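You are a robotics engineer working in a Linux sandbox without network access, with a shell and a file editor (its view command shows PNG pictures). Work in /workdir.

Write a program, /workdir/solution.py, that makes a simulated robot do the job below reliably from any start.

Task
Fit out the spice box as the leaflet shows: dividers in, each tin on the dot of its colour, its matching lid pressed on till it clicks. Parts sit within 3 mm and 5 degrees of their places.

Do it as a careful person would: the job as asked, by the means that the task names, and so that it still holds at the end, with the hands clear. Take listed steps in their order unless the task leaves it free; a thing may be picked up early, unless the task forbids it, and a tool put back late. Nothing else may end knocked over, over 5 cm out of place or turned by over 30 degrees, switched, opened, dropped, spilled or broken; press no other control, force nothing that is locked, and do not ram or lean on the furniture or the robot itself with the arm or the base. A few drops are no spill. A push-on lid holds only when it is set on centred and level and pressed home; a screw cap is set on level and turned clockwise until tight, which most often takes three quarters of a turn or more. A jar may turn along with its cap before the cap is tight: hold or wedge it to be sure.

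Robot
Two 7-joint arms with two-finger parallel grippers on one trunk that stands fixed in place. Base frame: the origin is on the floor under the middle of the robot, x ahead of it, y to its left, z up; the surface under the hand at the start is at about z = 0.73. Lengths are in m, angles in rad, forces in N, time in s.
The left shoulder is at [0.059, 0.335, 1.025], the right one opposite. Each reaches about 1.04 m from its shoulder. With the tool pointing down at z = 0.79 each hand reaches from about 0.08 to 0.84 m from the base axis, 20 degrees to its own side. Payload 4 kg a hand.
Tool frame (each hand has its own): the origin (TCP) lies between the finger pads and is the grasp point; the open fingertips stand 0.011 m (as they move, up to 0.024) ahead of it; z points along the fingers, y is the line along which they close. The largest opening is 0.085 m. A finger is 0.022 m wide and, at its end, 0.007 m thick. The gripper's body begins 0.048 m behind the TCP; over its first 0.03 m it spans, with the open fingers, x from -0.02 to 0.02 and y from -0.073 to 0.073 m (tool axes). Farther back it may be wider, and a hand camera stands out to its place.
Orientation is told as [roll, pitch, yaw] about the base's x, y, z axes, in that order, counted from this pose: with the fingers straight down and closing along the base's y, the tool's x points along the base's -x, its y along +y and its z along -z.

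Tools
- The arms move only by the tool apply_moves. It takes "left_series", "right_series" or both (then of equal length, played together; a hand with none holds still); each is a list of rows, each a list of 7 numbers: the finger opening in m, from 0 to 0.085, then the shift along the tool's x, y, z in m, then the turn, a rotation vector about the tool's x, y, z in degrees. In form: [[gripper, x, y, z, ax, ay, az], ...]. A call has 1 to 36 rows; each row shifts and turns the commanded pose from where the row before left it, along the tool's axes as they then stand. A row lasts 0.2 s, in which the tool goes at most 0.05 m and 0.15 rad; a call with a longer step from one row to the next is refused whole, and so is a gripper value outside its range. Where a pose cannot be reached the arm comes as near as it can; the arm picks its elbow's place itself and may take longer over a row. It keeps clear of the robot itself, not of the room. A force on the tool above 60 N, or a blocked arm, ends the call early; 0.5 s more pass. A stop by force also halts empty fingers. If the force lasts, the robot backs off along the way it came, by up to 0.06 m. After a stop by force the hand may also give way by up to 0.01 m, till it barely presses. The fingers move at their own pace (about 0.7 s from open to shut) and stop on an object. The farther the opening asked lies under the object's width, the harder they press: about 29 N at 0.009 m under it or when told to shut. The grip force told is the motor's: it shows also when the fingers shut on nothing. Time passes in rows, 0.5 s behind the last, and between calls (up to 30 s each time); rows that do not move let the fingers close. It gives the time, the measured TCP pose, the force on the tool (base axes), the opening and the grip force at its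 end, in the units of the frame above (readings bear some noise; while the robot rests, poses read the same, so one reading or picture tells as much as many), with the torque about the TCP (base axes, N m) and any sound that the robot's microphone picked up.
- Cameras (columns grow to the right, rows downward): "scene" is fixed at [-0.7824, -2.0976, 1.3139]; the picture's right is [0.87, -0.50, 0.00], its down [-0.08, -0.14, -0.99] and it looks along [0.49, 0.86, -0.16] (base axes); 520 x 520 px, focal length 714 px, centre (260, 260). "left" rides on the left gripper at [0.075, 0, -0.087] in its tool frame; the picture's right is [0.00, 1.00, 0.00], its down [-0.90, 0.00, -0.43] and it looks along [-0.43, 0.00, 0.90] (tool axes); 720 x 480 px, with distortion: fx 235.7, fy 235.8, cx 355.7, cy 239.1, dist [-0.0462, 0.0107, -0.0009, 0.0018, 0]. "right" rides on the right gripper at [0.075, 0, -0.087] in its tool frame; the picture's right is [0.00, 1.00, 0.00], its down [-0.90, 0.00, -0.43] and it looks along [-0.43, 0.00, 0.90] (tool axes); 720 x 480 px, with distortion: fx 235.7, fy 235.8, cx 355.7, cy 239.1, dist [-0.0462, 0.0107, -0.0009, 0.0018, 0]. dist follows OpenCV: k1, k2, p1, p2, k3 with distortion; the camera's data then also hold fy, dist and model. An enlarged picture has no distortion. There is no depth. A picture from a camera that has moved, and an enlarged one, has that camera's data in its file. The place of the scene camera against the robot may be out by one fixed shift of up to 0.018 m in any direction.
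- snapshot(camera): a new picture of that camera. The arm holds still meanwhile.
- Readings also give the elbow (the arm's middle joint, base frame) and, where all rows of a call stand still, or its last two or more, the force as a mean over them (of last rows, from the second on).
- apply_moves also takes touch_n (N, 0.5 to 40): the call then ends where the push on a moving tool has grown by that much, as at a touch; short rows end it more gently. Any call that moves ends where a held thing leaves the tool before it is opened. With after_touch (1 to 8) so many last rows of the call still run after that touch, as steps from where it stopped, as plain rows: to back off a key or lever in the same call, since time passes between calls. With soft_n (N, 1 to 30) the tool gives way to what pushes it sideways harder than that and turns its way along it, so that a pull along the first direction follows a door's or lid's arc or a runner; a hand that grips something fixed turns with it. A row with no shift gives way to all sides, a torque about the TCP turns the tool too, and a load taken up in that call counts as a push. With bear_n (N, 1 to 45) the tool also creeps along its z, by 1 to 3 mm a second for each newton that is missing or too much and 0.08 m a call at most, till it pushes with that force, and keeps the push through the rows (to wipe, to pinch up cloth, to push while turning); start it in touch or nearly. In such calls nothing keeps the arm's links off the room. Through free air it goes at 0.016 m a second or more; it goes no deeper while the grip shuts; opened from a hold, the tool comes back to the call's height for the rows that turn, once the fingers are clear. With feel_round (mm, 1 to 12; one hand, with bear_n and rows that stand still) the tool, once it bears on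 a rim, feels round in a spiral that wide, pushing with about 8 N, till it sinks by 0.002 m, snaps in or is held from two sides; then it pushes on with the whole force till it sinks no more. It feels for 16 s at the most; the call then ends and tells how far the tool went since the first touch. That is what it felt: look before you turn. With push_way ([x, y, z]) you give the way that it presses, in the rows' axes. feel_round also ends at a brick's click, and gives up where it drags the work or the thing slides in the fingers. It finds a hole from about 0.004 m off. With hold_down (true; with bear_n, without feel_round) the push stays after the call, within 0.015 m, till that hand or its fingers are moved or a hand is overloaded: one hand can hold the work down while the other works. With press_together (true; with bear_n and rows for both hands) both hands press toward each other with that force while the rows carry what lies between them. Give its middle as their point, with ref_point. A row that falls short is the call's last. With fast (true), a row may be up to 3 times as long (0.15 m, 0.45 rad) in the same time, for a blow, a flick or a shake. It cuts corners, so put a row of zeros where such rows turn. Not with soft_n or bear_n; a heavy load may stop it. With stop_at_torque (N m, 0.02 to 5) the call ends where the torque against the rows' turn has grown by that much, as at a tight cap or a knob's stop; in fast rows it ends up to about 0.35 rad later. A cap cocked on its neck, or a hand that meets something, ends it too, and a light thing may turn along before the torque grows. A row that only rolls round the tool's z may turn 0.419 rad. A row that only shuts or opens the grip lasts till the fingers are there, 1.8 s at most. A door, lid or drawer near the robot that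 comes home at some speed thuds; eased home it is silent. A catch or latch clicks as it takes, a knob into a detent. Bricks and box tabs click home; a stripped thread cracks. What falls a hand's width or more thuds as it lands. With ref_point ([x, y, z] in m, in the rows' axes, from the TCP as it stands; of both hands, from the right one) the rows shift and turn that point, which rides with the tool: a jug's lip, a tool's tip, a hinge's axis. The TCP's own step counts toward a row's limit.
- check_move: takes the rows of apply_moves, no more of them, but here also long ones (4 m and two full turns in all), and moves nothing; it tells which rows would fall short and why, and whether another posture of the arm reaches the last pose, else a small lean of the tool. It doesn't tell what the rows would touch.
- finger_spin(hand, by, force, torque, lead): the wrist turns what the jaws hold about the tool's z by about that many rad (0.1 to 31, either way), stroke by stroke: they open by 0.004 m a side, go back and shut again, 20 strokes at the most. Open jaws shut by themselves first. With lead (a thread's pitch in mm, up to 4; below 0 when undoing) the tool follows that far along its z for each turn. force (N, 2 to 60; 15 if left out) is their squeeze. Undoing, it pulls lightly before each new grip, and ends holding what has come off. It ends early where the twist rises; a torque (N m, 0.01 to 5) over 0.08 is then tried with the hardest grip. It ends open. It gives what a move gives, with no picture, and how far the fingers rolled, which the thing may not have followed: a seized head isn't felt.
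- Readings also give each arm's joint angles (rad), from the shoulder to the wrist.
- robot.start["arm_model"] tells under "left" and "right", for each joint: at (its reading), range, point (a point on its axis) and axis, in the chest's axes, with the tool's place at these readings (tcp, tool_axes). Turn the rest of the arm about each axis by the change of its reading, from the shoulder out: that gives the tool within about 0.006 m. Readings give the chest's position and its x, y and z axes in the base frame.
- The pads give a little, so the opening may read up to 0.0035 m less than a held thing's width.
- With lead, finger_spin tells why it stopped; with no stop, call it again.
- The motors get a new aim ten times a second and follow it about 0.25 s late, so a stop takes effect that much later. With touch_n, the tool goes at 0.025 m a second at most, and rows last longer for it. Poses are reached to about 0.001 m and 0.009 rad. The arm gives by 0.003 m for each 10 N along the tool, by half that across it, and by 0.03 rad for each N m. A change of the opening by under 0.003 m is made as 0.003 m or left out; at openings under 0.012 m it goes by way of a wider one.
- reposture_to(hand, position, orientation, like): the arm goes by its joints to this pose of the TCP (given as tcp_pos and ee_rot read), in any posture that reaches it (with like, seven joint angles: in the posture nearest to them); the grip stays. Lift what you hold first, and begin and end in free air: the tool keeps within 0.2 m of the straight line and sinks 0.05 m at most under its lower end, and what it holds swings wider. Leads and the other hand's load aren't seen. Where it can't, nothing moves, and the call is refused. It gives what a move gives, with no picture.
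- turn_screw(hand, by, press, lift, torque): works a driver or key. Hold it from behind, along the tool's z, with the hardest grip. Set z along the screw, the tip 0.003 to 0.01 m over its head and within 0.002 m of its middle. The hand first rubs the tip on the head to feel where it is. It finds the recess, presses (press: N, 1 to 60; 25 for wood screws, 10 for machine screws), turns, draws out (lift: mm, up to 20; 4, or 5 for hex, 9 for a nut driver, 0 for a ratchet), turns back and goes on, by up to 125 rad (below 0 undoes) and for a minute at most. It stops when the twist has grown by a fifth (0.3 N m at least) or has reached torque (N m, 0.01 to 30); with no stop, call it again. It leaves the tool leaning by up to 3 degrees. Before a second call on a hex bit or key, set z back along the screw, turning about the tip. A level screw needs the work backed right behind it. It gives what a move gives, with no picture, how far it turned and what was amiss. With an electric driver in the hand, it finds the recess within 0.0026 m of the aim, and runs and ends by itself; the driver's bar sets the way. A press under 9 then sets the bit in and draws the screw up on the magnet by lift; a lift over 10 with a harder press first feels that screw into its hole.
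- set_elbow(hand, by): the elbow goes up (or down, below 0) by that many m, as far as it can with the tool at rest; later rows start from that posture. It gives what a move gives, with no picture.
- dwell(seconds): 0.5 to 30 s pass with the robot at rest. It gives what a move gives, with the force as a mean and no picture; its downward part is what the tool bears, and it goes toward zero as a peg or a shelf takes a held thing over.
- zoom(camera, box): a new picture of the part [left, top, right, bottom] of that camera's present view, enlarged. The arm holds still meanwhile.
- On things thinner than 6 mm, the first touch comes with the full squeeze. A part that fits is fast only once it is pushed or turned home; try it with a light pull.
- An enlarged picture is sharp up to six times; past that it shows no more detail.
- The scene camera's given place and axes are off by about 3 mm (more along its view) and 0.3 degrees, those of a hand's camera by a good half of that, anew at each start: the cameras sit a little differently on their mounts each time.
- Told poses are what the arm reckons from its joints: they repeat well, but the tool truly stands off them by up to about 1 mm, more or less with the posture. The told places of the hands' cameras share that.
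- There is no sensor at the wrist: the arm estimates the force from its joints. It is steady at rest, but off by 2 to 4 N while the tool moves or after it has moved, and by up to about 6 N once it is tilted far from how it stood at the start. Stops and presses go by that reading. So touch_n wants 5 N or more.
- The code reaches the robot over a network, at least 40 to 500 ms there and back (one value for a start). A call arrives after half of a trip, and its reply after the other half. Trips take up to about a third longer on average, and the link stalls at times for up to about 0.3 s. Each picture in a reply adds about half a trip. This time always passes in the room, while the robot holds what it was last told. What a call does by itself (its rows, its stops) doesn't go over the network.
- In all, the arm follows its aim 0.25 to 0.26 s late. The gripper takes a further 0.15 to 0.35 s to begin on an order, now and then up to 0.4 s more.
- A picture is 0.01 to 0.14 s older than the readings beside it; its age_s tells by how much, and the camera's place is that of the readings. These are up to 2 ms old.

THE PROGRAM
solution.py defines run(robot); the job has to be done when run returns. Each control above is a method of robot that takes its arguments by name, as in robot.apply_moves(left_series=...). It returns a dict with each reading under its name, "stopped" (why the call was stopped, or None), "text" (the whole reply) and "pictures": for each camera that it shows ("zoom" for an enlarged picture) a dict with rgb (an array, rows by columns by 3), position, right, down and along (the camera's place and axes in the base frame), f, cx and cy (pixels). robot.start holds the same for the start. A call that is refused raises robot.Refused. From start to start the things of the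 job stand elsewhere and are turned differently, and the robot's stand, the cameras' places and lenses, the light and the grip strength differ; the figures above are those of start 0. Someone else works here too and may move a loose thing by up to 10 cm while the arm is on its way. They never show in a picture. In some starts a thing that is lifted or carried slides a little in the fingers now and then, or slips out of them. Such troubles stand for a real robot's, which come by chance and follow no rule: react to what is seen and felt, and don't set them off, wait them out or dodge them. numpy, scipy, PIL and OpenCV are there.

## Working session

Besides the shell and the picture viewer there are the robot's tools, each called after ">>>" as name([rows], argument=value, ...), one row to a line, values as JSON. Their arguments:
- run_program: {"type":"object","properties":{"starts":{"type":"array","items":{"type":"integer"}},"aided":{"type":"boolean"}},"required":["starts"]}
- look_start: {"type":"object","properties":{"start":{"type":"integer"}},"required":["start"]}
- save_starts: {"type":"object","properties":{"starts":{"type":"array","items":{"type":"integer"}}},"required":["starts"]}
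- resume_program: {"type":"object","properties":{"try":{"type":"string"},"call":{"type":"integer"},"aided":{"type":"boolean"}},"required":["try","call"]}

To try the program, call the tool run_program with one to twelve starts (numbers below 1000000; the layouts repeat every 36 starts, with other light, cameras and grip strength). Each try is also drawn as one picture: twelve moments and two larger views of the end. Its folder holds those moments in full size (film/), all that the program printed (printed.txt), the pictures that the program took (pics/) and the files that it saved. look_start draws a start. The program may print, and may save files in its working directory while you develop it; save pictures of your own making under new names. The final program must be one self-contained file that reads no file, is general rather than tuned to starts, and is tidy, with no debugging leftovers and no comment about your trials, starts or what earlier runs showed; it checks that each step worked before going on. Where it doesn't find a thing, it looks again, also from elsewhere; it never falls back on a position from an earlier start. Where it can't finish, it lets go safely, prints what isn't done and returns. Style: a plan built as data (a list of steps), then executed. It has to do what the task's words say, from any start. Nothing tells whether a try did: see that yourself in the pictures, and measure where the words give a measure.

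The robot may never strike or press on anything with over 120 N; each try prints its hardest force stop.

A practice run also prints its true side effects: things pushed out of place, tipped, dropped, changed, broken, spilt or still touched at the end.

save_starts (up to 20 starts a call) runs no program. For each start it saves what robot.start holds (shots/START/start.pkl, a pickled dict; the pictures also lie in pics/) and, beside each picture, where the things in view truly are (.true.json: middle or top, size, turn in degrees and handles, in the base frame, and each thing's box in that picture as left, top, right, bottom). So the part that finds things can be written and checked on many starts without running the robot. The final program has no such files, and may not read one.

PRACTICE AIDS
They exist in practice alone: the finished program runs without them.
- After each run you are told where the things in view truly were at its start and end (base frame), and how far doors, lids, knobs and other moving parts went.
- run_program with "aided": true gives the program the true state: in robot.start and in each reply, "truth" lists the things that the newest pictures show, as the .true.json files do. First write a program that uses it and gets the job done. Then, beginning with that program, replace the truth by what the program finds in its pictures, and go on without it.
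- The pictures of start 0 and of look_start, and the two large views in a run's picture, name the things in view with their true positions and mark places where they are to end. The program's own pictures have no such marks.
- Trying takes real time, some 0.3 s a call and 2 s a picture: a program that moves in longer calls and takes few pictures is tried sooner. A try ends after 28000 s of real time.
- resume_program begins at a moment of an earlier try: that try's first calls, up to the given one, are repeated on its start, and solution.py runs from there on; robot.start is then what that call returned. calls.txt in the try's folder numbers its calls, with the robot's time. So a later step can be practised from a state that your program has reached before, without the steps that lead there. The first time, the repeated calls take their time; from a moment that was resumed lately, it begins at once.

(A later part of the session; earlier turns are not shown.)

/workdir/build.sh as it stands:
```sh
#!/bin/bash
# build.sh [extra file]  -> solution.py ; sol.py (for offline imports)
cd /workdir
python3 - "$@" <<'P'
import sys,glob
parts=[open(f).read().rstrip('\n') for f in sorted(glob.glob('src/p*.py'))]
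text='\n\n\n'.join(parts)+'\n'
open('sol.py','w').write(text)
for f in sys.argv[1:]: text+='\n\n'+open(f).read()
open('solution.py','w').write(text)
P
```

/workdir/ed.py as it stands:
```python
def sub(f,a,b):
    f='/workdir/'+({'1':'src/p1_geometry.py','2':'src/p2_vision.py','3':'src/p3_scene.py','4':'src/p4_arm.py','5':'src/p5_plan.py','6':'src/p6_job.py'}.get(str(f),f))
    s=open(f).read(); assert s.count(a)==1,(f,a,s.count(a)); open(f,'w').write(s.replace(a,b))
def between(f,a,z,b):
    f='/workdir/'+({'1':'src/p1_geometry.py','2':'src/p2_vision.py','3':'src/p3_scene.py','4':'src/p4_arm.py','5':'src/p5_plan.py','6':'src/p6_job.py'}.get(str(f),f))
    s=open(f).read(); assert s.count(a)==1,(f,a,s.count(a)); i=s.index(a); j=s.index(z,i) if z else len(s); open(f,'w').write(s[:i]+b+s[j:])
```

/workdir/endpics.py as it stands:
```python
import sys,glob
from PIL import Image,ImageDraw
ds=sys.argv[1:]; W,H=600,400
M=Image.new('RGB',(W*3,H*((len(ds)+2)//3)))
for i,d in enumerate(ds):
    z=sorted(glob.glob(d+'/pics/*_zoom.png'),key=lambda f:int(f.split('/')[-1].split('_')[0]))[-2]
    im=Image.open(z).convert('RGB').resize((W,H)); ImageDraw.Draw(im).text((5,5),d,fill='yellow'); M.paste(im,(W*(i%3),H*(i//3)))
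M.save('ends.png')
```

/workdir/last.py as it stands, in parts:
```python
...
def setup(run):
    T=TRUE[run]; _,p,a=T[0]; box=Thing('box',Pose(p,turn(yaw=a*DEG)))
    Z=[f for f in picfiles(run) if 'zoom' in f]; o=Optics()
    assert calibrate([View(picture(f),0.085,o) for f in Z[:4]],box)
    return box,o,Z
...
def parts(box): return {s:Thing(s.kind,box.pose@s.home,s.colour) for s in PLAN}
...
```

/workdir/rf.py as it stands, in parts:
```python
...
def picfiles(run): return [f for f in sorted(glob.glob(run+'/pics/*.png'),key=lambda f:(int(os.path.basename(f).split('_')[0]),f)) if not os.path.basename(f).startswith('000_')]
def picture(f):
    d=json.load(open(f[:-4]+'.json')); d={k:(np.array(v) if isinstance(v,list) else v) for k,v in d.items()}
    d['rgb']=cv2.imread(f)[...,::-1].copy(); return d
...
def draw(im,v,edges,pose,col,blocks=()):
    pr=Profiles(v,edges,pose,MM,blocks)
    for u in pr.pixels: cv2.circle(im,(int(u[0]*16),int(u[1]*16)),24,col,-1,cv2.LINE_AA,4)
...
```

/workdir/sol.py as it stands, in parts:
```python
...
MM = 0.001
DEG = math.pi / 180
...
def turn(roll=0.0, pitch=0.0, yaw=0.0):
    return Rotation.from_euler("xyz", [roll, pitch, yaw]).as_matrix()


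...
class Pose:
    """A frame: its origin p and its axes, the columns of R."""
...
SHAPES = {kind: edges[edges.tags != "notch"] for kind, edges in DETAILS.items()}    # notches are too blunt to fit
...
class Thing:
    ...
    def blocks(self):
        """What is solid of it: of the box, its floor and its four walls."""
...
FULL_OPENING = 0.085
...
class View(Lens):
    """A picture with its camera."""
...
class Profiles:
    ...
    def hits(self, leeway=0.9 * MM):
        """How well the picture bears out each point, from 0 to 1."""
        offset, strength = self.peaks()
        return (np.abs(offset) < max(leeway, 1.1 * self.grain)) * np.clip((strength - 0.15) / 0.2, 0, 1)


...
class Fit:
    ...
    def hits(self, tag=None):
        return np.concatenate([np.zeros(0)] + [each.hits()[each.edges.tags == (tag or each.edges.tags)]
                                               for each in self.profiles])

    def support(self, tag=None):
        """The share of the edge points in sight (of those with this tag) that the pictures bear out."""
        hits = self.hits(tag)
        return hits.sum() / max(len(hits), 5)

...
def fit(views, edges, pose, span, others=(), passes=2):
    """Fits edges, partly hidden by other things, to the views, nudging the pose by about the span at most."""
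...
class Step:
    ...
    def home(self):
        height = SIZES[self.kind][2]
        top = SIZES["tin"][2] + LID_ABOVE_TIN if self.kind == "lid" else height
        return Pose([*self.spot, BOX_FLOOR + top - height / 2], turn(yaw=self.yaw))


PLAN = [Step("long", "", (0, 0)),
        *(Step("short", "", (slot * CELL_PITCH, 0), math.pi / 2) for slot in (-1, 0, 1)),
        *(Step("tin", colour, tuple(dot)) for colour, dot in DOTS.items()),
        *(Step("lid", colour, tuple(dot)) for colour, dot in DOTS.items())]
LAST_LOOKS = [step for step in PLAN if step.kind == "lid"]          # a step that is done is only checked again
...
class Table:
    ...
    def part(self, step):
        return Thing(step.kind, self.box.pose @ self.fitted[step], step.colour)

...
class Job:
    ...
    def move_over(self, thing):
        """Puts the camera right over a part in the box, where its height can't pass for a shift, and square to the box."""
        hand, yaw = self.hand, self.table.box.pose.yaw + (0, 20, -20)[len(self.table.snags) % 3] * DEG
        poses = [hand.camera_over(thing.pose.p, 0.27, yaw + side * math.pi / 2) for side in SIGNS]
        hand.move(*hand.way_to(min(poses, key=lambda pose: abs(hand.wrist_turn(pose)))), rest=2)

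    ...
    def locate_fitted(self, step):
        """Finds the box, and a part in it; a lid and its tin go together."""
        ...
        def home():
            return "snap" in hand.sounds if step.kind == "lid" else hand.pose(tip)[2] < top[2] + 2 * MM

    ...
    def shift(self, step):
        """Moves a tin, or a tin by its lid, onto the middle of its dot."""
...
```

>>> resume_program(try="041_start68", call=850, aided=false)

```text
start 68: the program ran to its end; ended at 1101 s after 86 calls; force stops 0; side effects: none; picture: runs/044_start68/film.png
truly, at the start (base frame, m): spice box middle [0.541, 0.383, 0.754], turned -90.0 degrees; long divider middle [0.671, 0.361, 0.754], turned -88.0 degrees; short divider middle [0.645, 0.682, 0.746], turned -92.0 degrees; short divider middle [0.713, 0.288, 0.754], turned -88.0 degrees; short divider middle [0.751, 0.363, 0.754], turned -88.0 degrees; red tin middle [0.359, 0.644, 0.759], turned 128.0 degrees; yellow tin middle [0.574, 0.741, 0.759], turned -66.0 degrees; green tin middle [0.606, 0.553, 0.759], turned -145.0 degrees; blue tin middle [0.66, 0.804, 0.759], turned -75.0 degrees; orange tin middle [0.413, 0.343, 0.759], turned -112.0 degrees; black tin middle [0.426, 0.582, 0.759], turned 90.0 degrees; white tin middle [0.497, 0.645, 0.759], turned -86.0 degrees; purple tin middle [0.396, 0.719, 0.759], turned -115.0 degrees; red lid middle [0.523, -0.031, 0.737], turned 118.0 degrees; yellow lid middle [0.714, 0.162, 0.737], turned 94.0 degrees; green lid middle [0.557, 0.146, 0.737], turned 33.0 degrees
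truly, at the end (base frame, m): spice box middle [0.541, 0.383, 0.754], turned -90.0 degrees; long divider middle [0.541, 0.383, 0.762], turned 90.0 degrees; short divider middle [0.541, 0.441, 0.762], turned 180.0 degrees; short divider middle [0.541, 0.382, 0.762], turned 0.0 degrees; short divider middle [0.541, 0.325, 0.762], turned 180.0 degrees; red tin middle [0.571, 0.47, 0.775], turned 127.0 degrees; yellow tin middle [0.571, 0.413, 0.775], turned -66.0 degrees; green tin middle [0.571, 0.355, 0.775], turned -130.0 degrees; blue tin middle [0.569, 0.296, 0.775], turned -120.0 degrees; orange tin middle [0.515, 0.471, 0.775], turned -67.0 degrees; black tin middle [0.512, 0.413, 0.775], turned 104.0 degrees; white tin middle [0.513, 0.355, 0.775], turned -71.0 degrees; purple tin middle [0.512, 0.297, 0.775], turned -145.0 degrees; red lid middle [0.571, 0.47, 0.801], turned 117.0 degrees; yellow lid middle [0.571, 0.413, 0.801], turned 154.0 degrees; green lid middle [0.571, 0.355, 0.801], turned 93.0 degrees
0 blue lid [-0.42  0.36] box [541.93 383.31] -90.18
0 green lid [0.96 0.66] box [541.78 383.14] -90.24
0 yellow lid [0.84 0.94] box [541.71 382.78] -90.24
0 red lid [0.26 0.42] box [541.92 383.2 ] -90.26
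0 purple lid [0.2  0.51] box [542.26 383.24] -90.2
0 white lid [0.95 0.52] box [542.06 383.32] -90.22
0 black lid [0.02 0.87] box [542.07 383.01] -90.22
0 orange lid [2.11 0.85] box [542.03 383.11] -90.23
0 long divider [0.18 0.5 ] box [541.77 382.92] -90.24
0 short divider [0.19 0.44] box [541.71 382.97] -90.24
0 short divider [ 0.16 -0.62] box [541.78 383.25] -90.23
0 short divider [ 0.18 -0.38] box [541.99 383.08] -90.21
1 blue lid [-0.53  0.32] box [541.98 383.33] -90.28
1 green lid [1.07 0.7 ] box [542.01 383.27] -90.23
1 yellow lid [0.78 0.77] box [541.87 383.04] -90.23
1 red lid [0.31 0.66] box [541.95 382.96] -90.23
1 purple lid [0.14 0.41] box [542.18 383.12] -90.23
1 white lid [1.14 0.47] box [541.88 383.03] -90.24
1 black lid [0.16 0.86] box [542.   382.96] -90.26
1 orange lid [2.17 0.97] box [541.89 382.96] -90.29
2 blue lid [-0.52  0.29] box [541.98 383.25] -90.23
2 green lid [0.95 0.74] box [541.93 383.3 ] -90.23
2 yellow lid [0.68 0.82] box [541.87 383.12] -90.22
2 red lid [0.27 0.75] box [541.64 382.91] -90.23
2 purple lid [0.15 0.57] box [542.09 383.  ] -90.21
2 white lid [0.95 0.59] box [542.1  383.28] -90.21
2 black lid [0.87 1.1 ] box [541.29 383.06] -90.22
2 orange lid [2.14 0.91] box [541.96 382.9 ] -90.19
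```

```bash
cd /workdir; cat > ov2.py <<'E'
from last import *
box,o,Z=setup('runs/041_start68'); P=parts(box)
F=[f for f in picfiles('runs/044_start68') if 'zoom' in f][-56:][::2]; ims=[]
for k in (6,26):
    v=View(picture(F[k]),0.0425,o); oth=[box,*P.values()]; bl=[b for t in oth for b in t.blocks()]
    fb=fit([v],SHAPES['box'],box.pose,(8*MM,8*MM,0,0,0,8*MM/.248),oth,passes=3); print(F[k],fb.pose.p*1000,fb.pose.yaw/DEG,fb.support(),{t:len(fb.hits(t)) for t in('top','end','dot')})
    im=v.data['rgb'][...,::-1].copy(); draw(im,v,SHAPES['box'],fb.pose,(0,255,0),bl); ims.append(im); print(im.shape)
cv2.imwrite('m.png',np.hstack(ims))
E
python3 ov2.py
```

```text
runs/044_start68/pics/929_zoom.png [542.09 382.98 754.  ] -90.21591615830694 1.0 {'top': 74, 'end': 28, 'dot': 0}
(482, 720, 3)
runs/044_start68/pics/989_zoom.png [541.29 383.06 754.  ] -90.1993335878121 0.990909090909091 {'top': 82, 'end': 28, 'dot': 0}
(482, 720, 3)
```

View /workdir/m.png

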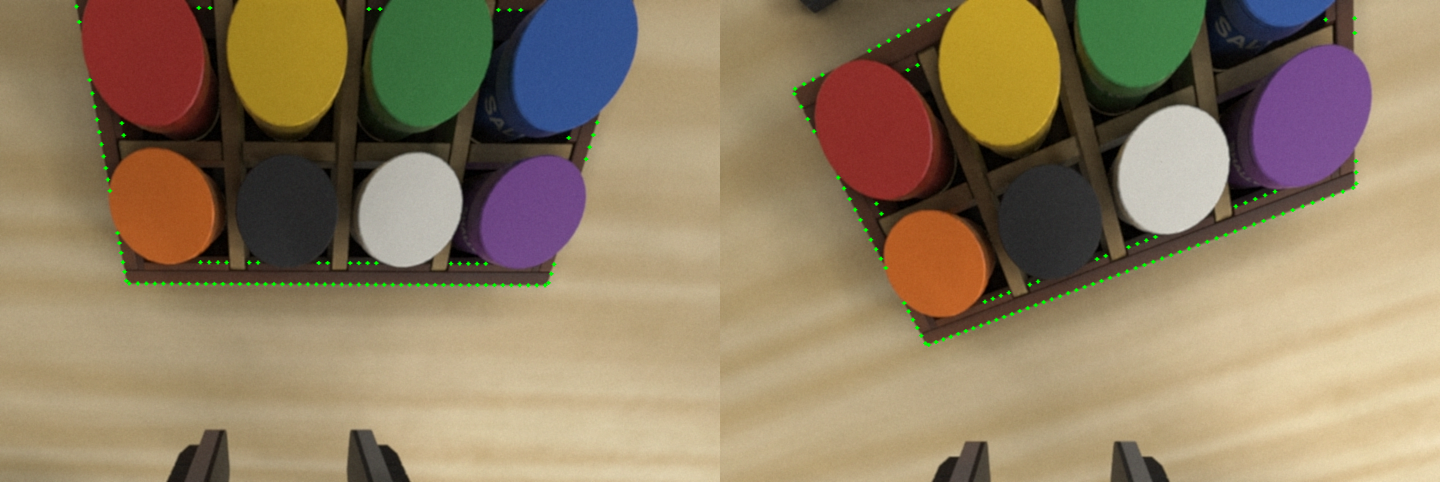

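```bash
cd /workdir; python3 - <<'E'
from ed import *
sub(6,'''"""Puts the camera right over a part in the box, where its height can't pass for a shift, and square to the box."""''','''"""Puts the camera right over a part, where its height can't pass for a shift; the box lies across the view."""''')
E
cat > x10.py <<'E'
np.set_printoptions(precision=2,suppress=True)
def run(robot):
    job=Job(robot); t=job.table; t.box=Thing('box',Pose([0.54182,0.38302,0.754],turn(yaw=-90.22*DEG)))
    job.hand.optics.mount=Pose(np.array([-0.12,-0.73,0.8])*MM,Rotation.from_rotvec([-0.07,0.11,0.06],degrees=True).as_matrix())
    job.hand.grip=FULL_OPENING/2; job.lost=False; job.calibrated=True
    class C:
        def gap(s,p): return np.full(np.shape(p)[:-1],1.0)
    t.clutter=C(); t.fitted={s:s.home for s in PLAN}
    off=lambda s:(t.box.pose.R@(t.fitted[s].p-s.home.p))[:2]*1000
    for s in LAST_LOOKS[::-1]:
        job.move_over(t.part(s)); job.locate_fitted(s); out=[off(s)]
        for k in range(2):
            job.shift(s); job.move_over(t.part(s)); job.locate_fitted(s); out.append(off(s))
        print(s,*out)
    for s in LAST_LOOKS:
        job.move_over(t.part(s)); job.locate_fitted(s); print('end',s,off(s))
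E
./build.sh x10.py; awk 'length>120' sol.py
```

```text
(no output)
```

>>> resume_program(try="041_start68", call=850, aided=false)

```text
start 68: the program ran to its end; ended at 1453 s after 360 calls; force stops 0; side effects: none; picture: runs/045_start68/film.png
truly, at the start (base frame, m): spice box middle [0.541, 0.383, 0.754], turned -90.0 degrees; long divider middle [0.671, 0.361, 0.754], turned -88.0 degrees; short divider middle [0.645, 0.682, 0.746], turned -92.0 degrees; short divider middle [0.713, 0.288, 0.754], turned -88.0 degrees; short divider middle [0.751, 0.363, 0.754], turned -88.0 degrees; red tin middle [0.359, 0.644, 0.759], turned 128.0 degrees; yellow tin middle [0.574, 0.741, 0.759], turned -66.0 degrees; green tin middle [0.606, 0.553, 0.759], turned -145.0 degrees; blue tin middle [0.66, 0.804, 0.759], turned -75.0 degrees; orange tin middle [0.413, 0.343, 0.759], turned -112.0 degrees; black tin middle [0.426, 0.582, 0.759], turned 90.0 degrees; white tin middle [0.497, 0.645, 0.759], turned -86.0 degrees; purple tin middle [0.396, 0.719, 0.759], turned -115.0 degrees; red lid middle [0.523, -0.031, 0.737], turned 118.0 degrees; yellow lid middle [0.714, 0.162, 0.737], turned 94.0 degrees; green lid middle [0.557, 0.146, 0.737], turned 33.0 degrees
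truly, at the end (base frame, m): spice box middle [0.541, 0.383, 0.754], turned -90.0 degrees; long divider middle [0.541, 0.383, 0.762], turned 90.0 degrees; short divider middle [0.541, 0.441, 0.762], turned 180.0 degrees; short divider middle [0.541, 0.382, 0.762], turned 0.0 degrees; short divider middle [0.541, 0.325, 0.762], turned 180.0 degrees; red tin middle [0.571, 0.47, 0.775], turned 127.0 degrees; yellow tin middle [0.57, 0.412, 0.775], turned -66.0 degrees; green tin middle [0.571, 0.354, 0.775], turned -130.0 degrees; blue tin middle [0.57, 0.296, 0.775], turned -120.0 degrees; orange tin middle [0.513, 0.47, 0.775], turned -67.0 degrees; black tin middle [0.513, 0.412, 0.775], turned 104.0 degrees; white tin middle [0.512, 0.354, 0.775], turned -71.0 degrees; purple tin middle [0.513, 0.296, 0.775], turned -145.0 degrees; red lid middle [0.571, 0.47, 0.801], turned 118.0 degrees; yellow lid middle [0.57, 0.412, 0.801], turned 154.0 degrees; green lid middle [0.571, 0.354, 0.801], turned 93.0 degrees
orange lid [2.2  0.79] [0.63 0.24] [0.1 0.2]
black lid [0.11 0.8 ] [-0.15 -0.07] [ 0.4  -0.25]
white lid [1.04 0.68] [ 0.47 -0.08] [ 0.23 -0.41]
purple lid [0.28 0.43] [-0.28 -0.36] [1.12 0.21]
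red lid [0.35 0.65] [0.58 0.16] [ 0.32 -0.22]
yellow lid [0.84 0.78] [0.84 0.02] [0.29 0.22]
green lid [0.98 0.78] [-0.2   0.13] [ 1.14 -0.5 ]
blue lid [-0.48  0.43] [ 0.38 -0.71] [0.42 0.19]
end blue lid [0.54 0.22]
end green lid [ 1.11 -0.37]
end yellow lid [ 0.25 -0.14]
end red lid [ 0.39 -0.12]
end purple lid [1.13 0.13]
end white lid [ 0.24 -0.44]
end black lid [ 0.4  -0.17]
end orange lid [0.22 0.26]
```

```bash
cd /workdir; ./build.sh; cmp sol.py solution.py && echo plain; python3 unused.py; diff final_v1.py solution.py; cp solution.py final_v2.py
```

```text
plain
undefined set()
1080a1081,1084
>     def camera_over(self, point, height, spin):
>         """The tool with its camera this high over the table at a point."""
>         return self.leaning_out(np.r_[point[:2], TABLE_Z + height] - tool_axes(spin) @ CAMERA_IN_TOOL.p, spin)
> 
1585,1586c1589,1595
<         eye = np.r_[box.pose.p[:2], TABLE_Z + height]
<         return self.look_from(self.hand.leaning_out(eye - tool_axes(spin) @ CAMERA_IN_TOOL.p, spin), box.body.corners())
---
>         return self.look_from(self.hand.camera_over(box.pose.p, height, spin), box.body.corners())
> 
>     def move_over(self, thing):
>         """Puts the camera right over a part, where its height can't pass for a shift; the box lies across the view."""
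>         hand, yaw = self.hand, self.table.box.pose.yaw + (0, 20, -20)[len(self.table.snags) % 3] * DEG
>         poses = [hand.camera_over(thing.pose.p, 0.27, yaw + side * math.pi / 2) for side in SIGNS]
>         hand.move(*hand.way_to(min(poses, key=lambda pose: abs(hand.wrist_turn(pose)))), rest=2)
1593,1594d1601
<             axes = tool_axes(spin)
<             eye = np.r_[(place + 0.1 * axes[:, 0])[:2], TABLE_Z + 0.28]
1596c1603
<                 views.append(self.look_from(hand.leaning_out(eye - axes @ CAMERA_IN_TOOL.p, spin), corners))
---
>                 views.append(self.look_from(hand.camera_over(place + 0.1 * tool_axes(spin)[:, 0], 0.28, spin), corners))
1940a1948
>         load.held = squared(hand.pose.inverse() @ table.part(step).pose, step.kind)
1972,1975c1980,1982
<             spot = table.part(step).pose.p[:2]
<             if np.linalg.norm(hand.pose.p[:2] - spot) > 0.04:
<                 spin = (-135, -190, -100, -225)[len(table.snags) % 4] * DEG
<                 hand.move(*hand.way_to(Pose([*spot, TABLE_Z + 0.19], tool_axes(spin))), rest=2)
---
>             part = table.part(step)
>             if step.kind == "lid" or np.linalg.norm((hand.pose.p - part.pose.p)[:2]) > 0.04:
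>                 self.move_over(part)
```

>>> run_program(starts=[107,86,82,88,90,104], aided=false)

```text
start 107: the program ran to its end; ended at 1005 s after 748 calls; force stops 0; side effects: none; picture: runs/046_start107/film.png
truly, at the start (base frame, m): spice box middle [0.4, 0.202, 0.754], turned 3.0 degrees; long divider middle [0.681, 0.3, 0.754], turned -90.0 degrees; short divider middle [0.648, 0.507, 0.746], turned 25.0 degrees; short divider middle [0.603, 0.053, 0.746], turned -15.0 degrees; short divider middle [0.761, 0.3, 0.754], turned -90.0 degrees; red tin middle [0.418, 0.534, 0.759], turned 127.0 degrees; yellow tin middle [0.514, 0.619, 0.759], turned 26.0 degrees; green tin middle [0.567, 0.703, 0.759], turned -179.0 degrees; blue tin middle [0.766, 0.58, 0.759], turned 4.0 degrees; orange tin middle [0.535, 0.51, 0.759], turned 68.0 degrees; black tin middle [0.415, 0.449, 0.759], turned -35.0 degrees; white tin middle [0.552, 0.429, 0.759], turned 6.0 degrees; purple tin middle [0.698, 0.674, 0.759], turned 132.0 degrees; red lid middle [0.403, -0.117, 0.737], turned -78.0 degrees; yellow lid middle [0.743, 0.085, 0.737], turned 171.0 degrees; green lid middle [0.496, 0.348, 0.737], turned 117.0 degrees
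truly, at the end (base frame, m): spice box middle [0.4, 0.202, 0.754], turned 3.0 degrees; long divider middle [0.4, 0.202, 0.762], turned 3.0 degrees; short divider middle [0.343, 0.199, 0.762], turned -87.0 degrees; short divider middle [0.4, 0.202, 0.762], turned -87.0 degrees; short divider middle [0.458, 0.204, 0.762], turned -87.0 degrees; red tin middle [0.312, 0.227, 0.775], turned 85.0 degrees; yellow tin middle [0.37, 0.23, 0.775], turned -1.0 degrees; green tin middle [0.428, 0.232, 0.775], turned 154.0 degrees; blue tin middle [0.486, 0.235, 0.775], turned -8.0 degrees; orange tin middle [0.315, 0.169, 0.775], turned 11.0 degrees; black tin middle [0.374, 0.171, 0.775], turned -93.0 degrees; white tin middle [0.431, 0.174, 0.775], turned -52.0 degrees; red lid middle [0.312, 0.227, 0.801], turned 29.0 degrees; yellow lid middle [0.37, 0.23, 0.801], turned -156.0 degrees; green lid middle [0.428, 0.232, 0.801], turned 74.0 degrees; blue lid middle [0.486, 0.235, 0.801], turned -28.0 degrees
long divider: the long divider has slid in the fingers

start 86: the program ran to its end; ended at 1185 s after 731 calls; force stops 0; side effects: none; picture: runs/046_start86/film.png
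truly, at the start (base frame, m): spice box middle [0.431, 0.41, 0.754], turned 170.0 degrees; long divider middle [0.681, 0.3, 0.754], turned -90.0 degrees; short divider middle [0.469, 0.081, 0.746], turned -126.0 degrees; short divider middle [0.721, 0.226, 0.754], turned -90.0 degrees; short divider middle [0.694, 0.558, 0.746], turned 84.0 degrees; red tin middle [0.455, 0.571, 0.759], turned -69.0 degrees; yellow tin middle [0.619, 0.566, 0.759], turned 74.0 degrees; green tin middle [0.586, 0.155, 0.759], turned 70.0 degrees; blue tin middle [0.355, 0.561, 0.759], turned 174.0 degrees; orange tin middle [0.494, 0.682, 0.759], turned -48.0 degrees; black tin middle [0.611, 0.378, 0.759], turned 11.0 degrees; white tin middle [0.603, 0.676, 0.759], turned -64.0 degrees; purple tin middle [0.791, 0.577, 0.759], turned -72.0 degrees; red lid middle [0.555, 0.247, 0.737], turned -11.0 degrees; yellow lid middle [0.663, 0.109, 0.737], turned -35.0 degrees; green lid middle [0.513, -0.019, 0.737], turned -172.0 degrees
truly, at the end (base frame, m): spice box middle [0.431, 0.41, 0.754], turned 170.0 degrees; long divider middle [0.431, 0.41, 0.762], turned -10.0 degrees; short divider middle [0.431, 0.409, 0.762], turned -100.0 degrees; short divider middle [0.374, 0.419, 0.762], turned -100.0 degrees; short divider middle [0.489, 0.4, 0.762], turned 80.0 degrees; red tin middle [0.513, 0.368, 0.775], turned -79.0 degrees; yellow tin middle [0.456, 0.377, 0.775], turned 65.0 degrees; green tin middle [0.398, 0.387, 0.775], turned 76.0 degrees; blue tin middle [0.342, 0.396, 0.775], turned 149.0 degrees; black tin middle [0.465, 0.434, 0.775], turned 47.0 degrees; red lid middle [0.513, 0.368, 0.801], turned 40.0 degrees; yellow lid middle [0.456, 0.377, 0.801], turned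 16.0 degrees; green lid middle [0.398, 0.387, 0.801], turned 164.0 degrees; blue lid middle [0.342, 0.396, 0.801], turned 147.0 degrees; orange lid middle [0.522, 0.425, 0.801], turned -112.0 degrees; black lid middle [0.465, 0.434, 0.801], turned 144.0 degrees

start 82: the program ran to its end; ended at 1014 s after 740 calls; force stops 0; side effects: none; picture: runs/046_start82/film.png
truly, at the start (base frame, m): spice box middle [0.459, 0.23, 0.754], turned -8.0 degrees; long divider middle [0.647, 0.282, 0.754], turned -89.0 degrees; short divider middle [0.619, 0.51, 0.746], turned 49.0 degrees; short divider middle [0.533, 0.34, 0.746], turned 178.0 degrees; short divider middle [0.823, 0.558, 0.746], turned -13.0 degrees; red tin middle [0.525, 0.65, 0.759], turned -132.0 degrees; yellow tin middle [0.601, 0.623, 0.759], turned 133.0 degrees; green tin middle [0.535, 0.501, 0.759], turned -105.0 degrees; blue tin middle [0.553, 0.759, 0.759], turned 0.0 degrees; orange tin middle [0.73, 0.471, 0.759], turned -120.0 degrees; black tin middle [0.305, 0.555, 0.759], turned -22.0 degrees; white tin middle [0.724, 0.663, 0.759], turned -162.0 degrees; purple tin middle [0.422, 0.387, 0.759], turned 37.0 degrees; red lid middle [0.536, 0.073, 0.737], turned 56.0 degrees; yellow lid middle [0.524, -0.009, 0.737], turned -151.0 degrees; green lid middle [0.375, 0.061, 0.737], turned -22.0 degrees
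truly, at the end (base frame, m): spice box middle [0.459, 0.23, 0.754], turned -8.0 degrees; long divider middle [0.459, 0.23, 0.762], turned -8.0 degrees; short divider middle [0.459, 0.23, 0.762], turned 82.0 degrees; short divider middle [0.402, 0.238, 0.762], turned 82.0 degrees; short divider middle [0.517, 0.222, 0.762], turned -98.0 degrees; red tin middle [0.377, 0.271, 0.775], turned -156.0 degrees; yellow tin middle [0.436, 0.263, 0.775], turned 110.0 degrees; black tin middle [0.427, 0.205, 0.775], turned -30.0 degrees; white tin middle [0.484, 0.196, 0.775], turned 116.0 degrees; purple tin middle [0.541, 0.188, 0.775], turned -31.0 degrees; red lid middle [0.377, 0.271, 0.801], turned 123.0 degrees; yellow lid middle [0.436, 0.263, 0.801], turned -175.0 degrees; green lid middle [0.493, 0.254, 0.801], turned -30.0 degrees; blue lid middle [0.55, 0.245, 0.801], turned -157.0 degrees; orange lid middle [0.37, 0.213, 0.801], turned -126.0 degrees; black lid middle [0.427, 0.205, 0.801], turned -177.0 degrees
blue tin: the blue tin is not where it was

start 88: the program ran to its end; ended at 1164 s after 809 calls; force stops 0; side effects: none; picture: runs/046_start88/film.png
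truly, at the start (base frame, m): spice box middle [0.49, 0.285, 0.754], turned 161.0 degrees; long divider middle [0.724, 0.309, 0.754], turned -87.0 degrees; short divider middle [0.761, 0.104, 0.746], turned 163.0 degrees; short divider middle [0.767, 0.237, 0.754], turned -87.0 degrees; short divider middle [0.584, 0.413, 0.746], turned -176.0 degrees; red tin middle [0.766, 0.515, 0.759], turned 2.0 degrees; yellow tin middle [0.429, 0.457, 0.759], turned -32.0 degrees; green tin middle [0.548, 0.735, 0.759], turned 106.0 degrees; blue tin middle [0.42, 0.553, 0.759], turned -13.0 degrees; orange tin middle [0.563, 0.46, 0.759], turned 175.0 degrees; black tin middle [0.808, 0.591, 0.759], turned 159.0 degrees; white tin middle [0.734, 0.703, 0.759], turned -88.0 degrees; purple tin middle [0.677, 0.569, 0.759], turned 152.0 degrees; red lid middle [0.628, -0.098, 0.737], turned 163.0 degrees; yellow lid middle [0.835, -0.003, 0.737], turned 152.0 degrees; green lid middle [0.573, 0.132, 0.737], turned 10.0 degrees
truly, at the end (base frame, m): spice box middle [0.49, 0.285, 0.754], turned 161.0 degrees; long divider middle [0.49, 0.284, 0.762], turned -19.0 degrees; short divider middle [0.544, 0.265, 0.762], turned -109.0 degrees; short divider middle [0.49, 0.284, 0.762], turned 71.0 degrees; short divider middle [0.435, 0.303, 0.762], turned -109.0 degrees; red tin middle [0.562, 0.229, 0.775], turned -32.0 degrees; yellow tin middle [0.509, 0.248, 0.775], turned -36.0 degrees; green tin middle [0.454, 0.267, 0.775], turned 72.0 degrees; blue tin middle [0.399, 0.287, 0.775], turned -27.0 degrees; black tin middle [0.528, 0.302, 0.775], turned 169.0 degrees; white tin middle [0.472, 0.322, 0.775], turned -93.0 degrees; red lid middle [0.562, 0.229, 0.801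], turned 128.0 degrees; yellow lid middle [0.509, 0.248, 0.801], turned -62.0 degrees; green lid middle [0.454, 0.267, 0.801], turned 82.0 degrees; blue lid middle [0.399, 0.287, 0.801], turned -54.0 degrees; orange lid middle [0.582, 0.284, 0.801], turned 174.0 degrees
short divider: the short divider has slid in the fingers

start 90: the program ran to its end; ended at 1065 s after 831 calls; force stops 0; side effects: none; picture: runs/046_start90/film.png
truly, at the start (base frame, m): spice box middle [0.613, 0.405, 0.754], turned -90.0 degrees; long divider middle [0.697, 0.317, 0.734], turned -90.0 degrees; short divider middle [0.745, 0.721, 0.746], turned -94.0 degrees; short divider middle [0.749, 0.594, 0.746], turned -130.0 degrees; short divider middle [0.486, 0.403, 0.746], turned -123.0 degrees; red tin middle [0.483, 0.587, 0.759], turned 160.0 degrees; yellow tin middle [0.651, 0.704, 0.759], turned 12.0 degrees; green tin middle [0.563, 0.585, 0.759], turned -51.0 degrees; blue tin middle [0.654, 0.607, 0.759], turned -108.0 degrees; orange tin middle [0.632, 0.782, 0.759], turned -118.0 degrees; black tin middle [0.457, 0.766, 0.759], turned -174.0 degrees; white tin middle [0.492, 0.504, 0.759], turned 126.0 degrees; purple tin middle [0.413, 0.655, 0.759], turned -176.0 degrees; red lid middle [0.514, 0.227, 0.737], turned -87.0 degrees; yellow lid middle [0.534, 0.115, 0.737], turned 105.0 degrees; green lid middle [0.647, 0.222, 0.737], turned 86.0 degrees
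truly, at the end (base frame, m): spice box middle [0.613, 0.405, 0.754], turned -90.0 degrees; long divider middle [0.613, 0.405, 0.762], turned 90.0 degrees; short divider middle [0.613, 0.347, 0.762], turned -180.0 degrees; short divider middle [0.613, 0.405, 0.762], turned -180.0 degrees; short divider middle [0.612, 0.463, 0.762], turned -179.0 degrees; red tin middle [0.642, 0.493, 0.775], turned 175.0 degrees; yellow tin middle [0.641, 0.435, 0.775], turned 28.0 degrees; blue tin middle [0.642, 0.319, 0.775], turned -117.0 degrees; orange tin middle [0.584, 0.492, 0.775], turned -118.0 degrees; black tin middle [0.583, 0.434, 0.775], turned -174.0 degrees; white tin middle [0.585, 0.376, 0.775], turned 156.0 degrees; purple tin middle [0.585, 0.318, 0.775], turned 155.0 degrees; red lid middle [0.641, 0.493, 0.802], turned -42.0 degrees; yellow lid middle [0.641, 0.435, 0.801], turned 91.0 degrees; green lid middle [0.642, 0.376, 0.801], turned 101.0 degrees; blue lid middle [0.642, 0.319, 0.801], turned 160.0 degrees
short divider: the short divider has slid in the fingers
blue tin: the blue tin is not where it was

start 104: the program ran to its end; ended at 1216 s after 900 calls; force stops 0; side effects: none; picture: runs/046_start104/film.png
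truly, at the start (base frame, m): spice box middle [0.541, 0.383, 0.754], turned -90.0 degrees; long divider middle [0.671, 0.361, 0.754], turned -88.0 degrees; short divider middle [0.645, 0.682, 0.746], turned -92.0 degrees; short divider middle [0.713, 0.288, 0.754], turned -88.0 degrees; short divider middle [0.751, 0.363, 0.754], turned -88.0 degrees; red tin middle [0.359, 0.644, 0.759], turned 128.0 degrees; yellow tin middle [0.574, 0.741, 0.759], turned -66.0 degrees; green tin middle [0.606, 0.553, 0.759], turned -145.0 degrees; blue tin middle [0.66, 0.804, 0.759], turned -75.0 degrees; orange tin middle [0.413, 0.343, 0.759], turned -112.0 degrees; black tin middle [0.426, 0.582, 0.759], turned 90.0 degrees; white tin middle [0.497, 0.645, 0.759], turned -86.0 degrees; purple tin middle [0.396, 0.719, 0.759], turned -115.0 degrees; red lid middle [0.523, -0.031, 0.737], turned 118.0 degrees; yellow lid middle [0.714, 0.162, 0.737], turned 94.0 degrees; green lid middle [0.557, 0.146, 0.737], turned 33.0 degrees
truly, at the end (base frame, m): spice box middle [0.541, 0.383, 0.754], turned -90.0 degrees; long divider middle [0.54, 0.383, 0.762], turned -90.0 degrees; short divider middle [0.541, 0.441, 0.762], turned 180.0 degrees; short divider middle [0.54, 0.383, 0.762], turned 0.0 degrees; short divider middle [0.54, 0.325, 0.762], turned 180.0 degrees; red tin middle [0.569, 0.47, 0.775], turned 128.0 degrees; yellow tin middle [0.57, 0.412, 0.775], turned -66.0 degrees; green tin middle [0.569, 0.353, 0.775], turned -130.0 degrees; blue tin middle [0.569, 0.296, 0.775], turned -120.0 degrees; orange tin middle [0.512, 0.47, 0.775], turned -67.0 degrees; black tin middle [0.511, 0.412, 0.775], turned 105.0 degrees; white tin middle [0.51, 0.354, 0.775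], turned 18.0 degrees; purple tin middle [0.511, 0.296, 0.775], turned -145.0 degrees; red lid middle [0.569, 0.47, 0.801], turned 118.0 degrees; yellow lid middle [0.57, 0.412, 0.801], turned 154.0 degrees; green lid middle [0.569, 0.353, 0.801], turned -88.0 degrees
blue tin: stopped in row 2 (left hand): the held thing left the tool; the commanded pose is now the measured one
white tin: stopped in row 2 (left hand): the held thing left the tool; the commanded pose is now the measured one
```

```bash
cd /workdir; cat > e046.txt <<'E'
107: spice box middle [0.4, 0.202, 0.754], turned 3.0 degrees; long divider middle [0.4, 0.202, 0.762], turned 3.0 degrees; short divider middle [0.343, 0.199, 0.762], turned -87.0 degrees; short divider middle [0.4, 0.202, 0.762], turned -87.0 degrees; short divider middle [0.458, 0.204, 0.762], turned -87.0 degrees; red tin middle [0.312, 0.227, 0.775], turned 85.0 degrees; yellow tin middle [0.37, 0.23, 0.775], turned -1.0 degrees; green tin middle [0.428, 0.232, 0.775], turned 154.0 degrees; blue tin middle [0.486, 0.235, 0.775], turned -8.0 degrees; orange tin middle [0.315, 0.169, 0.775], turned 11.0 degrees; black tin middle [0.374, 0.171, 0.775], turned -93.0 degrees; white tin middle [0.431, 0.174, 0.775], turned -52.0 degrees; red lid middle [0.312, 0.227, 0.801], turned 29.0 degrees; yellow lid middle [0.37, 0.23, 0.801], turned -156.0 degrees; green lid middle [0.428, 0.232, 0.801], turned 74.0 degrees; blue lid middle [0.486, 0.235, 0.801], turned -28.0 degrees
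86: spice box middle [0.431, 0.41, 0.754], turned 170.0 degrees; long divider middle [0.431, 0.41, 0.762], turned -10.0 degrees; short divider middle [0.431, 0.409, 0.762], turned -100.0 degrees; short divider middle [0.374, 0.419, 0.762], turned -100.0 degrees; short divider middle [0.489, 0.4, 0.762], turned 80.0 degrees; red tin middle [0.513, 0.368, 0.775], turned -79.0 degrees; yellow tin middle [0.456, 0.377, 0.775], turned 65.0 degrees; green tin middle [0.398, 0.387, 0.775], turned 76.0 degrees; blue tin middle [0.342, 0.396, 0.775], turned 149.0 degrees; black tin middle [0.465, 0.434, 0.775], turned 47.0 degrees; red lid middle [0.513, 0.368, 0.801], turned 40.0 degrees; yellow lid middle [0.456, 0.377, 0.801], turned 16.0 degrees; green lid middle [0.398, 0.387, 0.801], turned 164.0 degrees; blue lid middle [0.342, 0.396, 0.801], turned 147.0 degrees; orange lid middle [0.522, 0.425, 0.801], turned -112.0 degrees; black lid middle [0.465, 0.434, 0.801], turned 144.0 degrees
82: spice box middle [0.459, 0.23, 0.754], turned -8.0 degrees; long divider middle [0.459, 0.23, 0.762], turned -8.0 degrees; short divider middle [0.459, 0.23, 0.762], turned 82.0 degrees; short divider middle [0.402, 0.238, 0.762], turned 82.0 degrees; short divider middle [0.517, 0.222, 0.762], turned -98.0 degrees; red tin middle [0.377, 0.271, 0.775], turned -156.0 degrees; yellow tin middle [0.436, 0.263, 0.775], turned 110.0 degrees; black tin middle [0.427, 0.205, 0.775], turned -30.0 degrees; white tin middle [0.484, 0.196, 0.775], turned 116.0 degrees; purple tin middle [0.541, 0.188, 0.775], turned -31.0 degrees; red lid middle [0.377, 0.271, 0.801], turned 123.0 degrees; yellow lid middle [0.436, 0.263, 0.801], turned -175.0 degrees; green lid middle [0.493, 0.254, 0.801], turned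 -30.0 degrees; blue lid middle [0.55, 0.245, 0.801], turned -157.0 degrees; orange lid middle [0.37, 0.213, 0.801], turned -126.0 degrees; black lid middle [0.427, 0.205, 0.801], turned -177.0 degrees
88: spice box middle [0.49, 0.285, 0.754], turned 161.0 degrees; long divider middle [0.49, 0.284, 0.762], turned -19.0 degrees; short divider middle [0.544, 0.265, 0.762], turned -109.0 degrees; short divider middle [0.49, 0.284, 0.762], turned 71.0 degrees; short divider middle [0.435, 0.303, 0.762], turned -109.0 degrees; red tin middle [0.562, 0.229, 0.775], turned -32.0 degrees; yellow tin middle [0.509, 0.248, 0.775], turned -36.0 degrees; green tin middle [0.454, 0.267, 0.775], turned 72.0 degrees; blue tin middle [0.399, 0.287, 0.775], turned -27.0 degrees; black tin middle [0.528, 0.302, 0.775], turned 169.0 degrees; white tin middle [0.472, 0.322, 0.775], turned -93.0 degrees; red lid middle [0.562, 0.229, 0.801], turned 128.0 degrees; yellow lid middle [0.509, 0.248, 0.801], turned -62.0 degrees; green lid middle [0.454, 0.267, 0.801], turned 82.0 degrees; blue lid middle [0.399, 0.287, 0.801], turned -54.0 degrees; orange lid middle [0.582, 0.284, 0.801], turned 174.0 degrees
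90: spice box middle [0.613, 0.405, 0.754], turned -90.0 degrees; long divider middle [0.613, 0.405, 0.762], turned 90.0 degrees; short divider middle [0.613, 0.347, 0.762], turned -180.0 degrees; short divider middle [0.613, 0.405, 0.762], turned -180.0 degrees; short divider middle [0.612, 0.463, 0.762], turned -179.0 degrees; red tin middle [0.642, 0.493, 0.775], turned 175.0 degrees; yellow tin middle [0.641, 0.435, 0.775], turned 28.0 degrees; blue tin middle [0.642, 0.319, 0.775], turned -117.0 degrees; orange tin middle [0.584, 0.492, 0.775], turned -118.0 degrees; black tin middle [0.583, 0.434, 0.775], turned -174.0 degrees; white tin middle [0.585, 0.376, 0.775], turned 156.0 degrees; purple tin middle [0.585, 0.318, 0.775], turned 155.0 degrees; red lid middle [0.641, 0.493, 0.802], turned -42.0 degrees; yellow lid middle [0.641, 0.435, 0.801], turned 91.0 degrees; green lid middle [0.642, 0.376, 0.801], turned 101.0 degrees; blue lid middle [0.642, 0.319, 0.801], turned 160.0 degrees
104: spice box middle [0.541, 0.383, 0.754], turned -90.0 degrees; long divider middle [0.54, 0.383, 0.762], turned -90.0 degrees; short divider middle [0.541, 0.441, 0.762], turned 180.0 degrees; short divider middle [0.54, 0.383, 0.762], turned 0.0 degrees; short divider middle [0.54, 0.325, 0.762], turned 180.0 degrees; red tin middle [0.569, 0.47, 0.775], turned 128.0 degrees; yellow tin middle [0.57, 0.412, 0.775], turned -66.0 degrees; green tin middle [0.569, 0.353, 0.775], turned -130.0 degrees; blue tin middle [0.569, 0.296, 0.775], turned -120.0 degrees; orange tin middle [0.512, 0.47, 0.775], turned -67.0 degrees; black tin middle [0.511, 0.412, 0.775], turned 105.0 degrees; white tin middle [0.51, 0.354, 0.775], turned 18.0 degrees; purple tin middle [0.511, 0.296, 0.775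], turned -145.0 degrees; red lid middle [0.569, 0.47, 0.801], turned 118.0 degrees; yellow lid middle [0.57, 0.412, 0.801], turned 154.0 degrees; green lid middle [0.569, 0.353, 0.801], turned -88.0 degrees
E
python3 endchk.py e046.txt | sed 's/np.float64//g'; python3 endpics.py runs/046*
```

```text
107 15 parts; worst 1.5 mm (black tin); with box yaw unrounded 1.8; worst turn 0 deg; heights [(0.762), (0.775), (0.801)]
86 15 parts; worst 2.1 mm (red tin); with box yaw unrounded 1.6; worst turn 0 deg; heights [(0.762), (0.775), (0.801)]
82 15 parts; worst 1.8 mm (blue lid); with box yaw unrounded 1.6; worst turn 0 deg; heights [(0.762), (0.775), (0.801)]
88 15 parts; worst 1.5 mm (black tin); with box yaw unrounded 1.3; worst turn 0 deg; heights [(0.762), (0.775), (0.801)]
90 15 parts; worst 1.4 mm (yellow tin); with box yaw unrounded 1.1; worst turn 1 deg; heights [(0.762), (0.775), (0.801), (0.802)]
104 15 parts; worst 2.0 mm (white tin); with box yaw unrounded 1.9; worst turn 0 deg; heights [(0.762), (0.775), (0.801)]
```

View /workdir/ends.png

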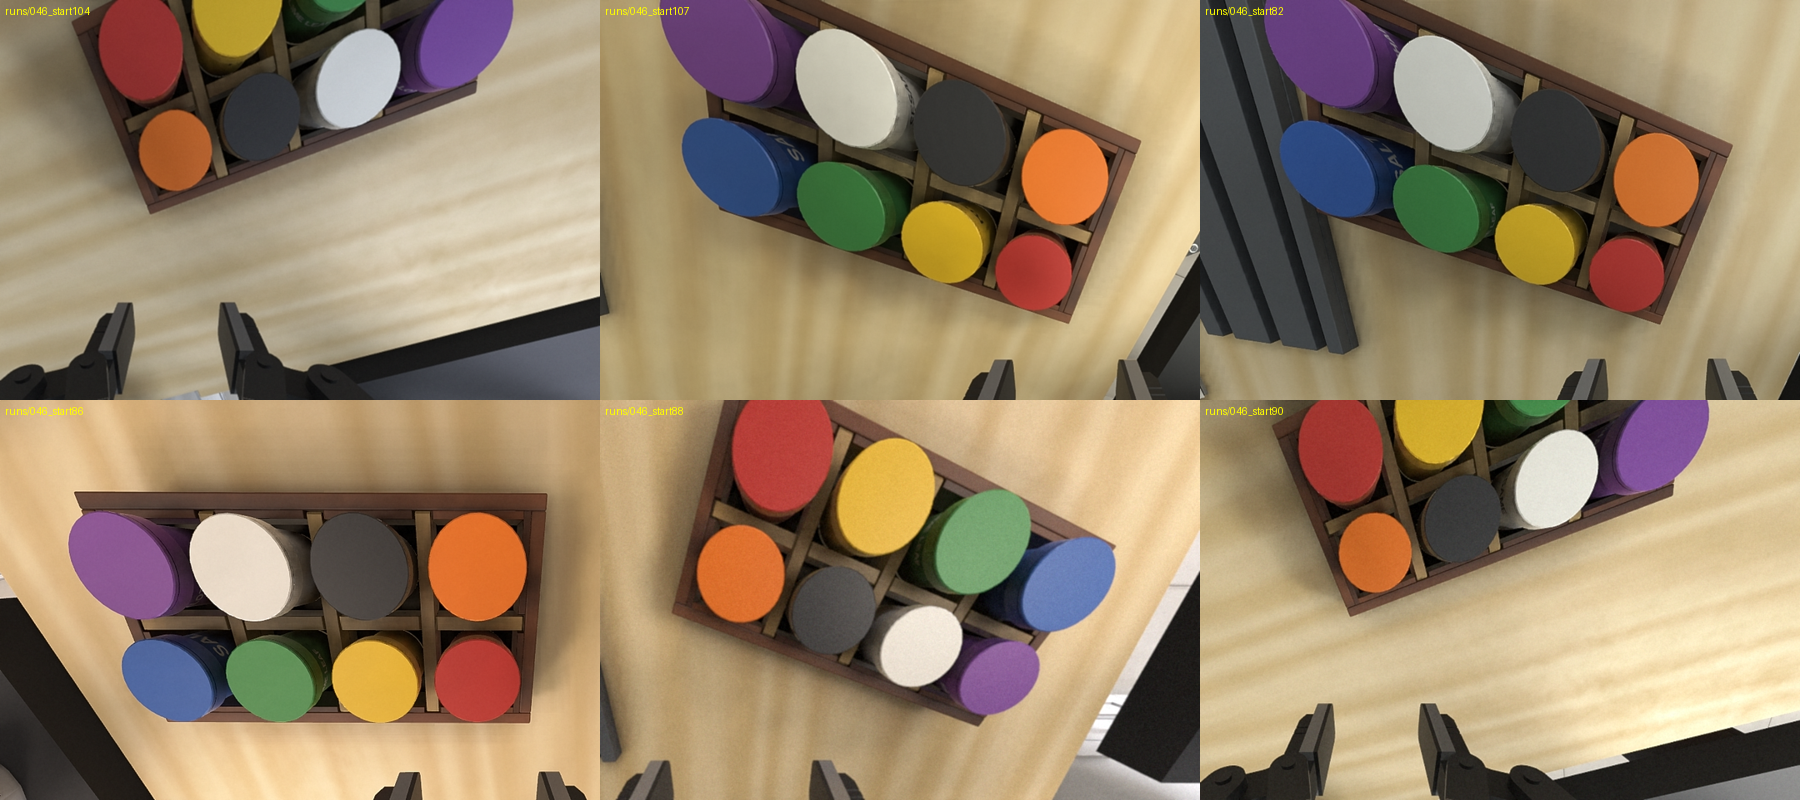

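```bash
cd /workdir && cmp solution.py final_v2.py && echo same && wc -l solution.py && ls runs | tail -15
```

```text
same
2061 solution.py
041_start62
041_start65
041_start66
041_start68
041_start69
042_start68
043_start68
044_start68
045_start68
046_start104
046_start107
046_start82
046_start86
046_start88
046_start90
```

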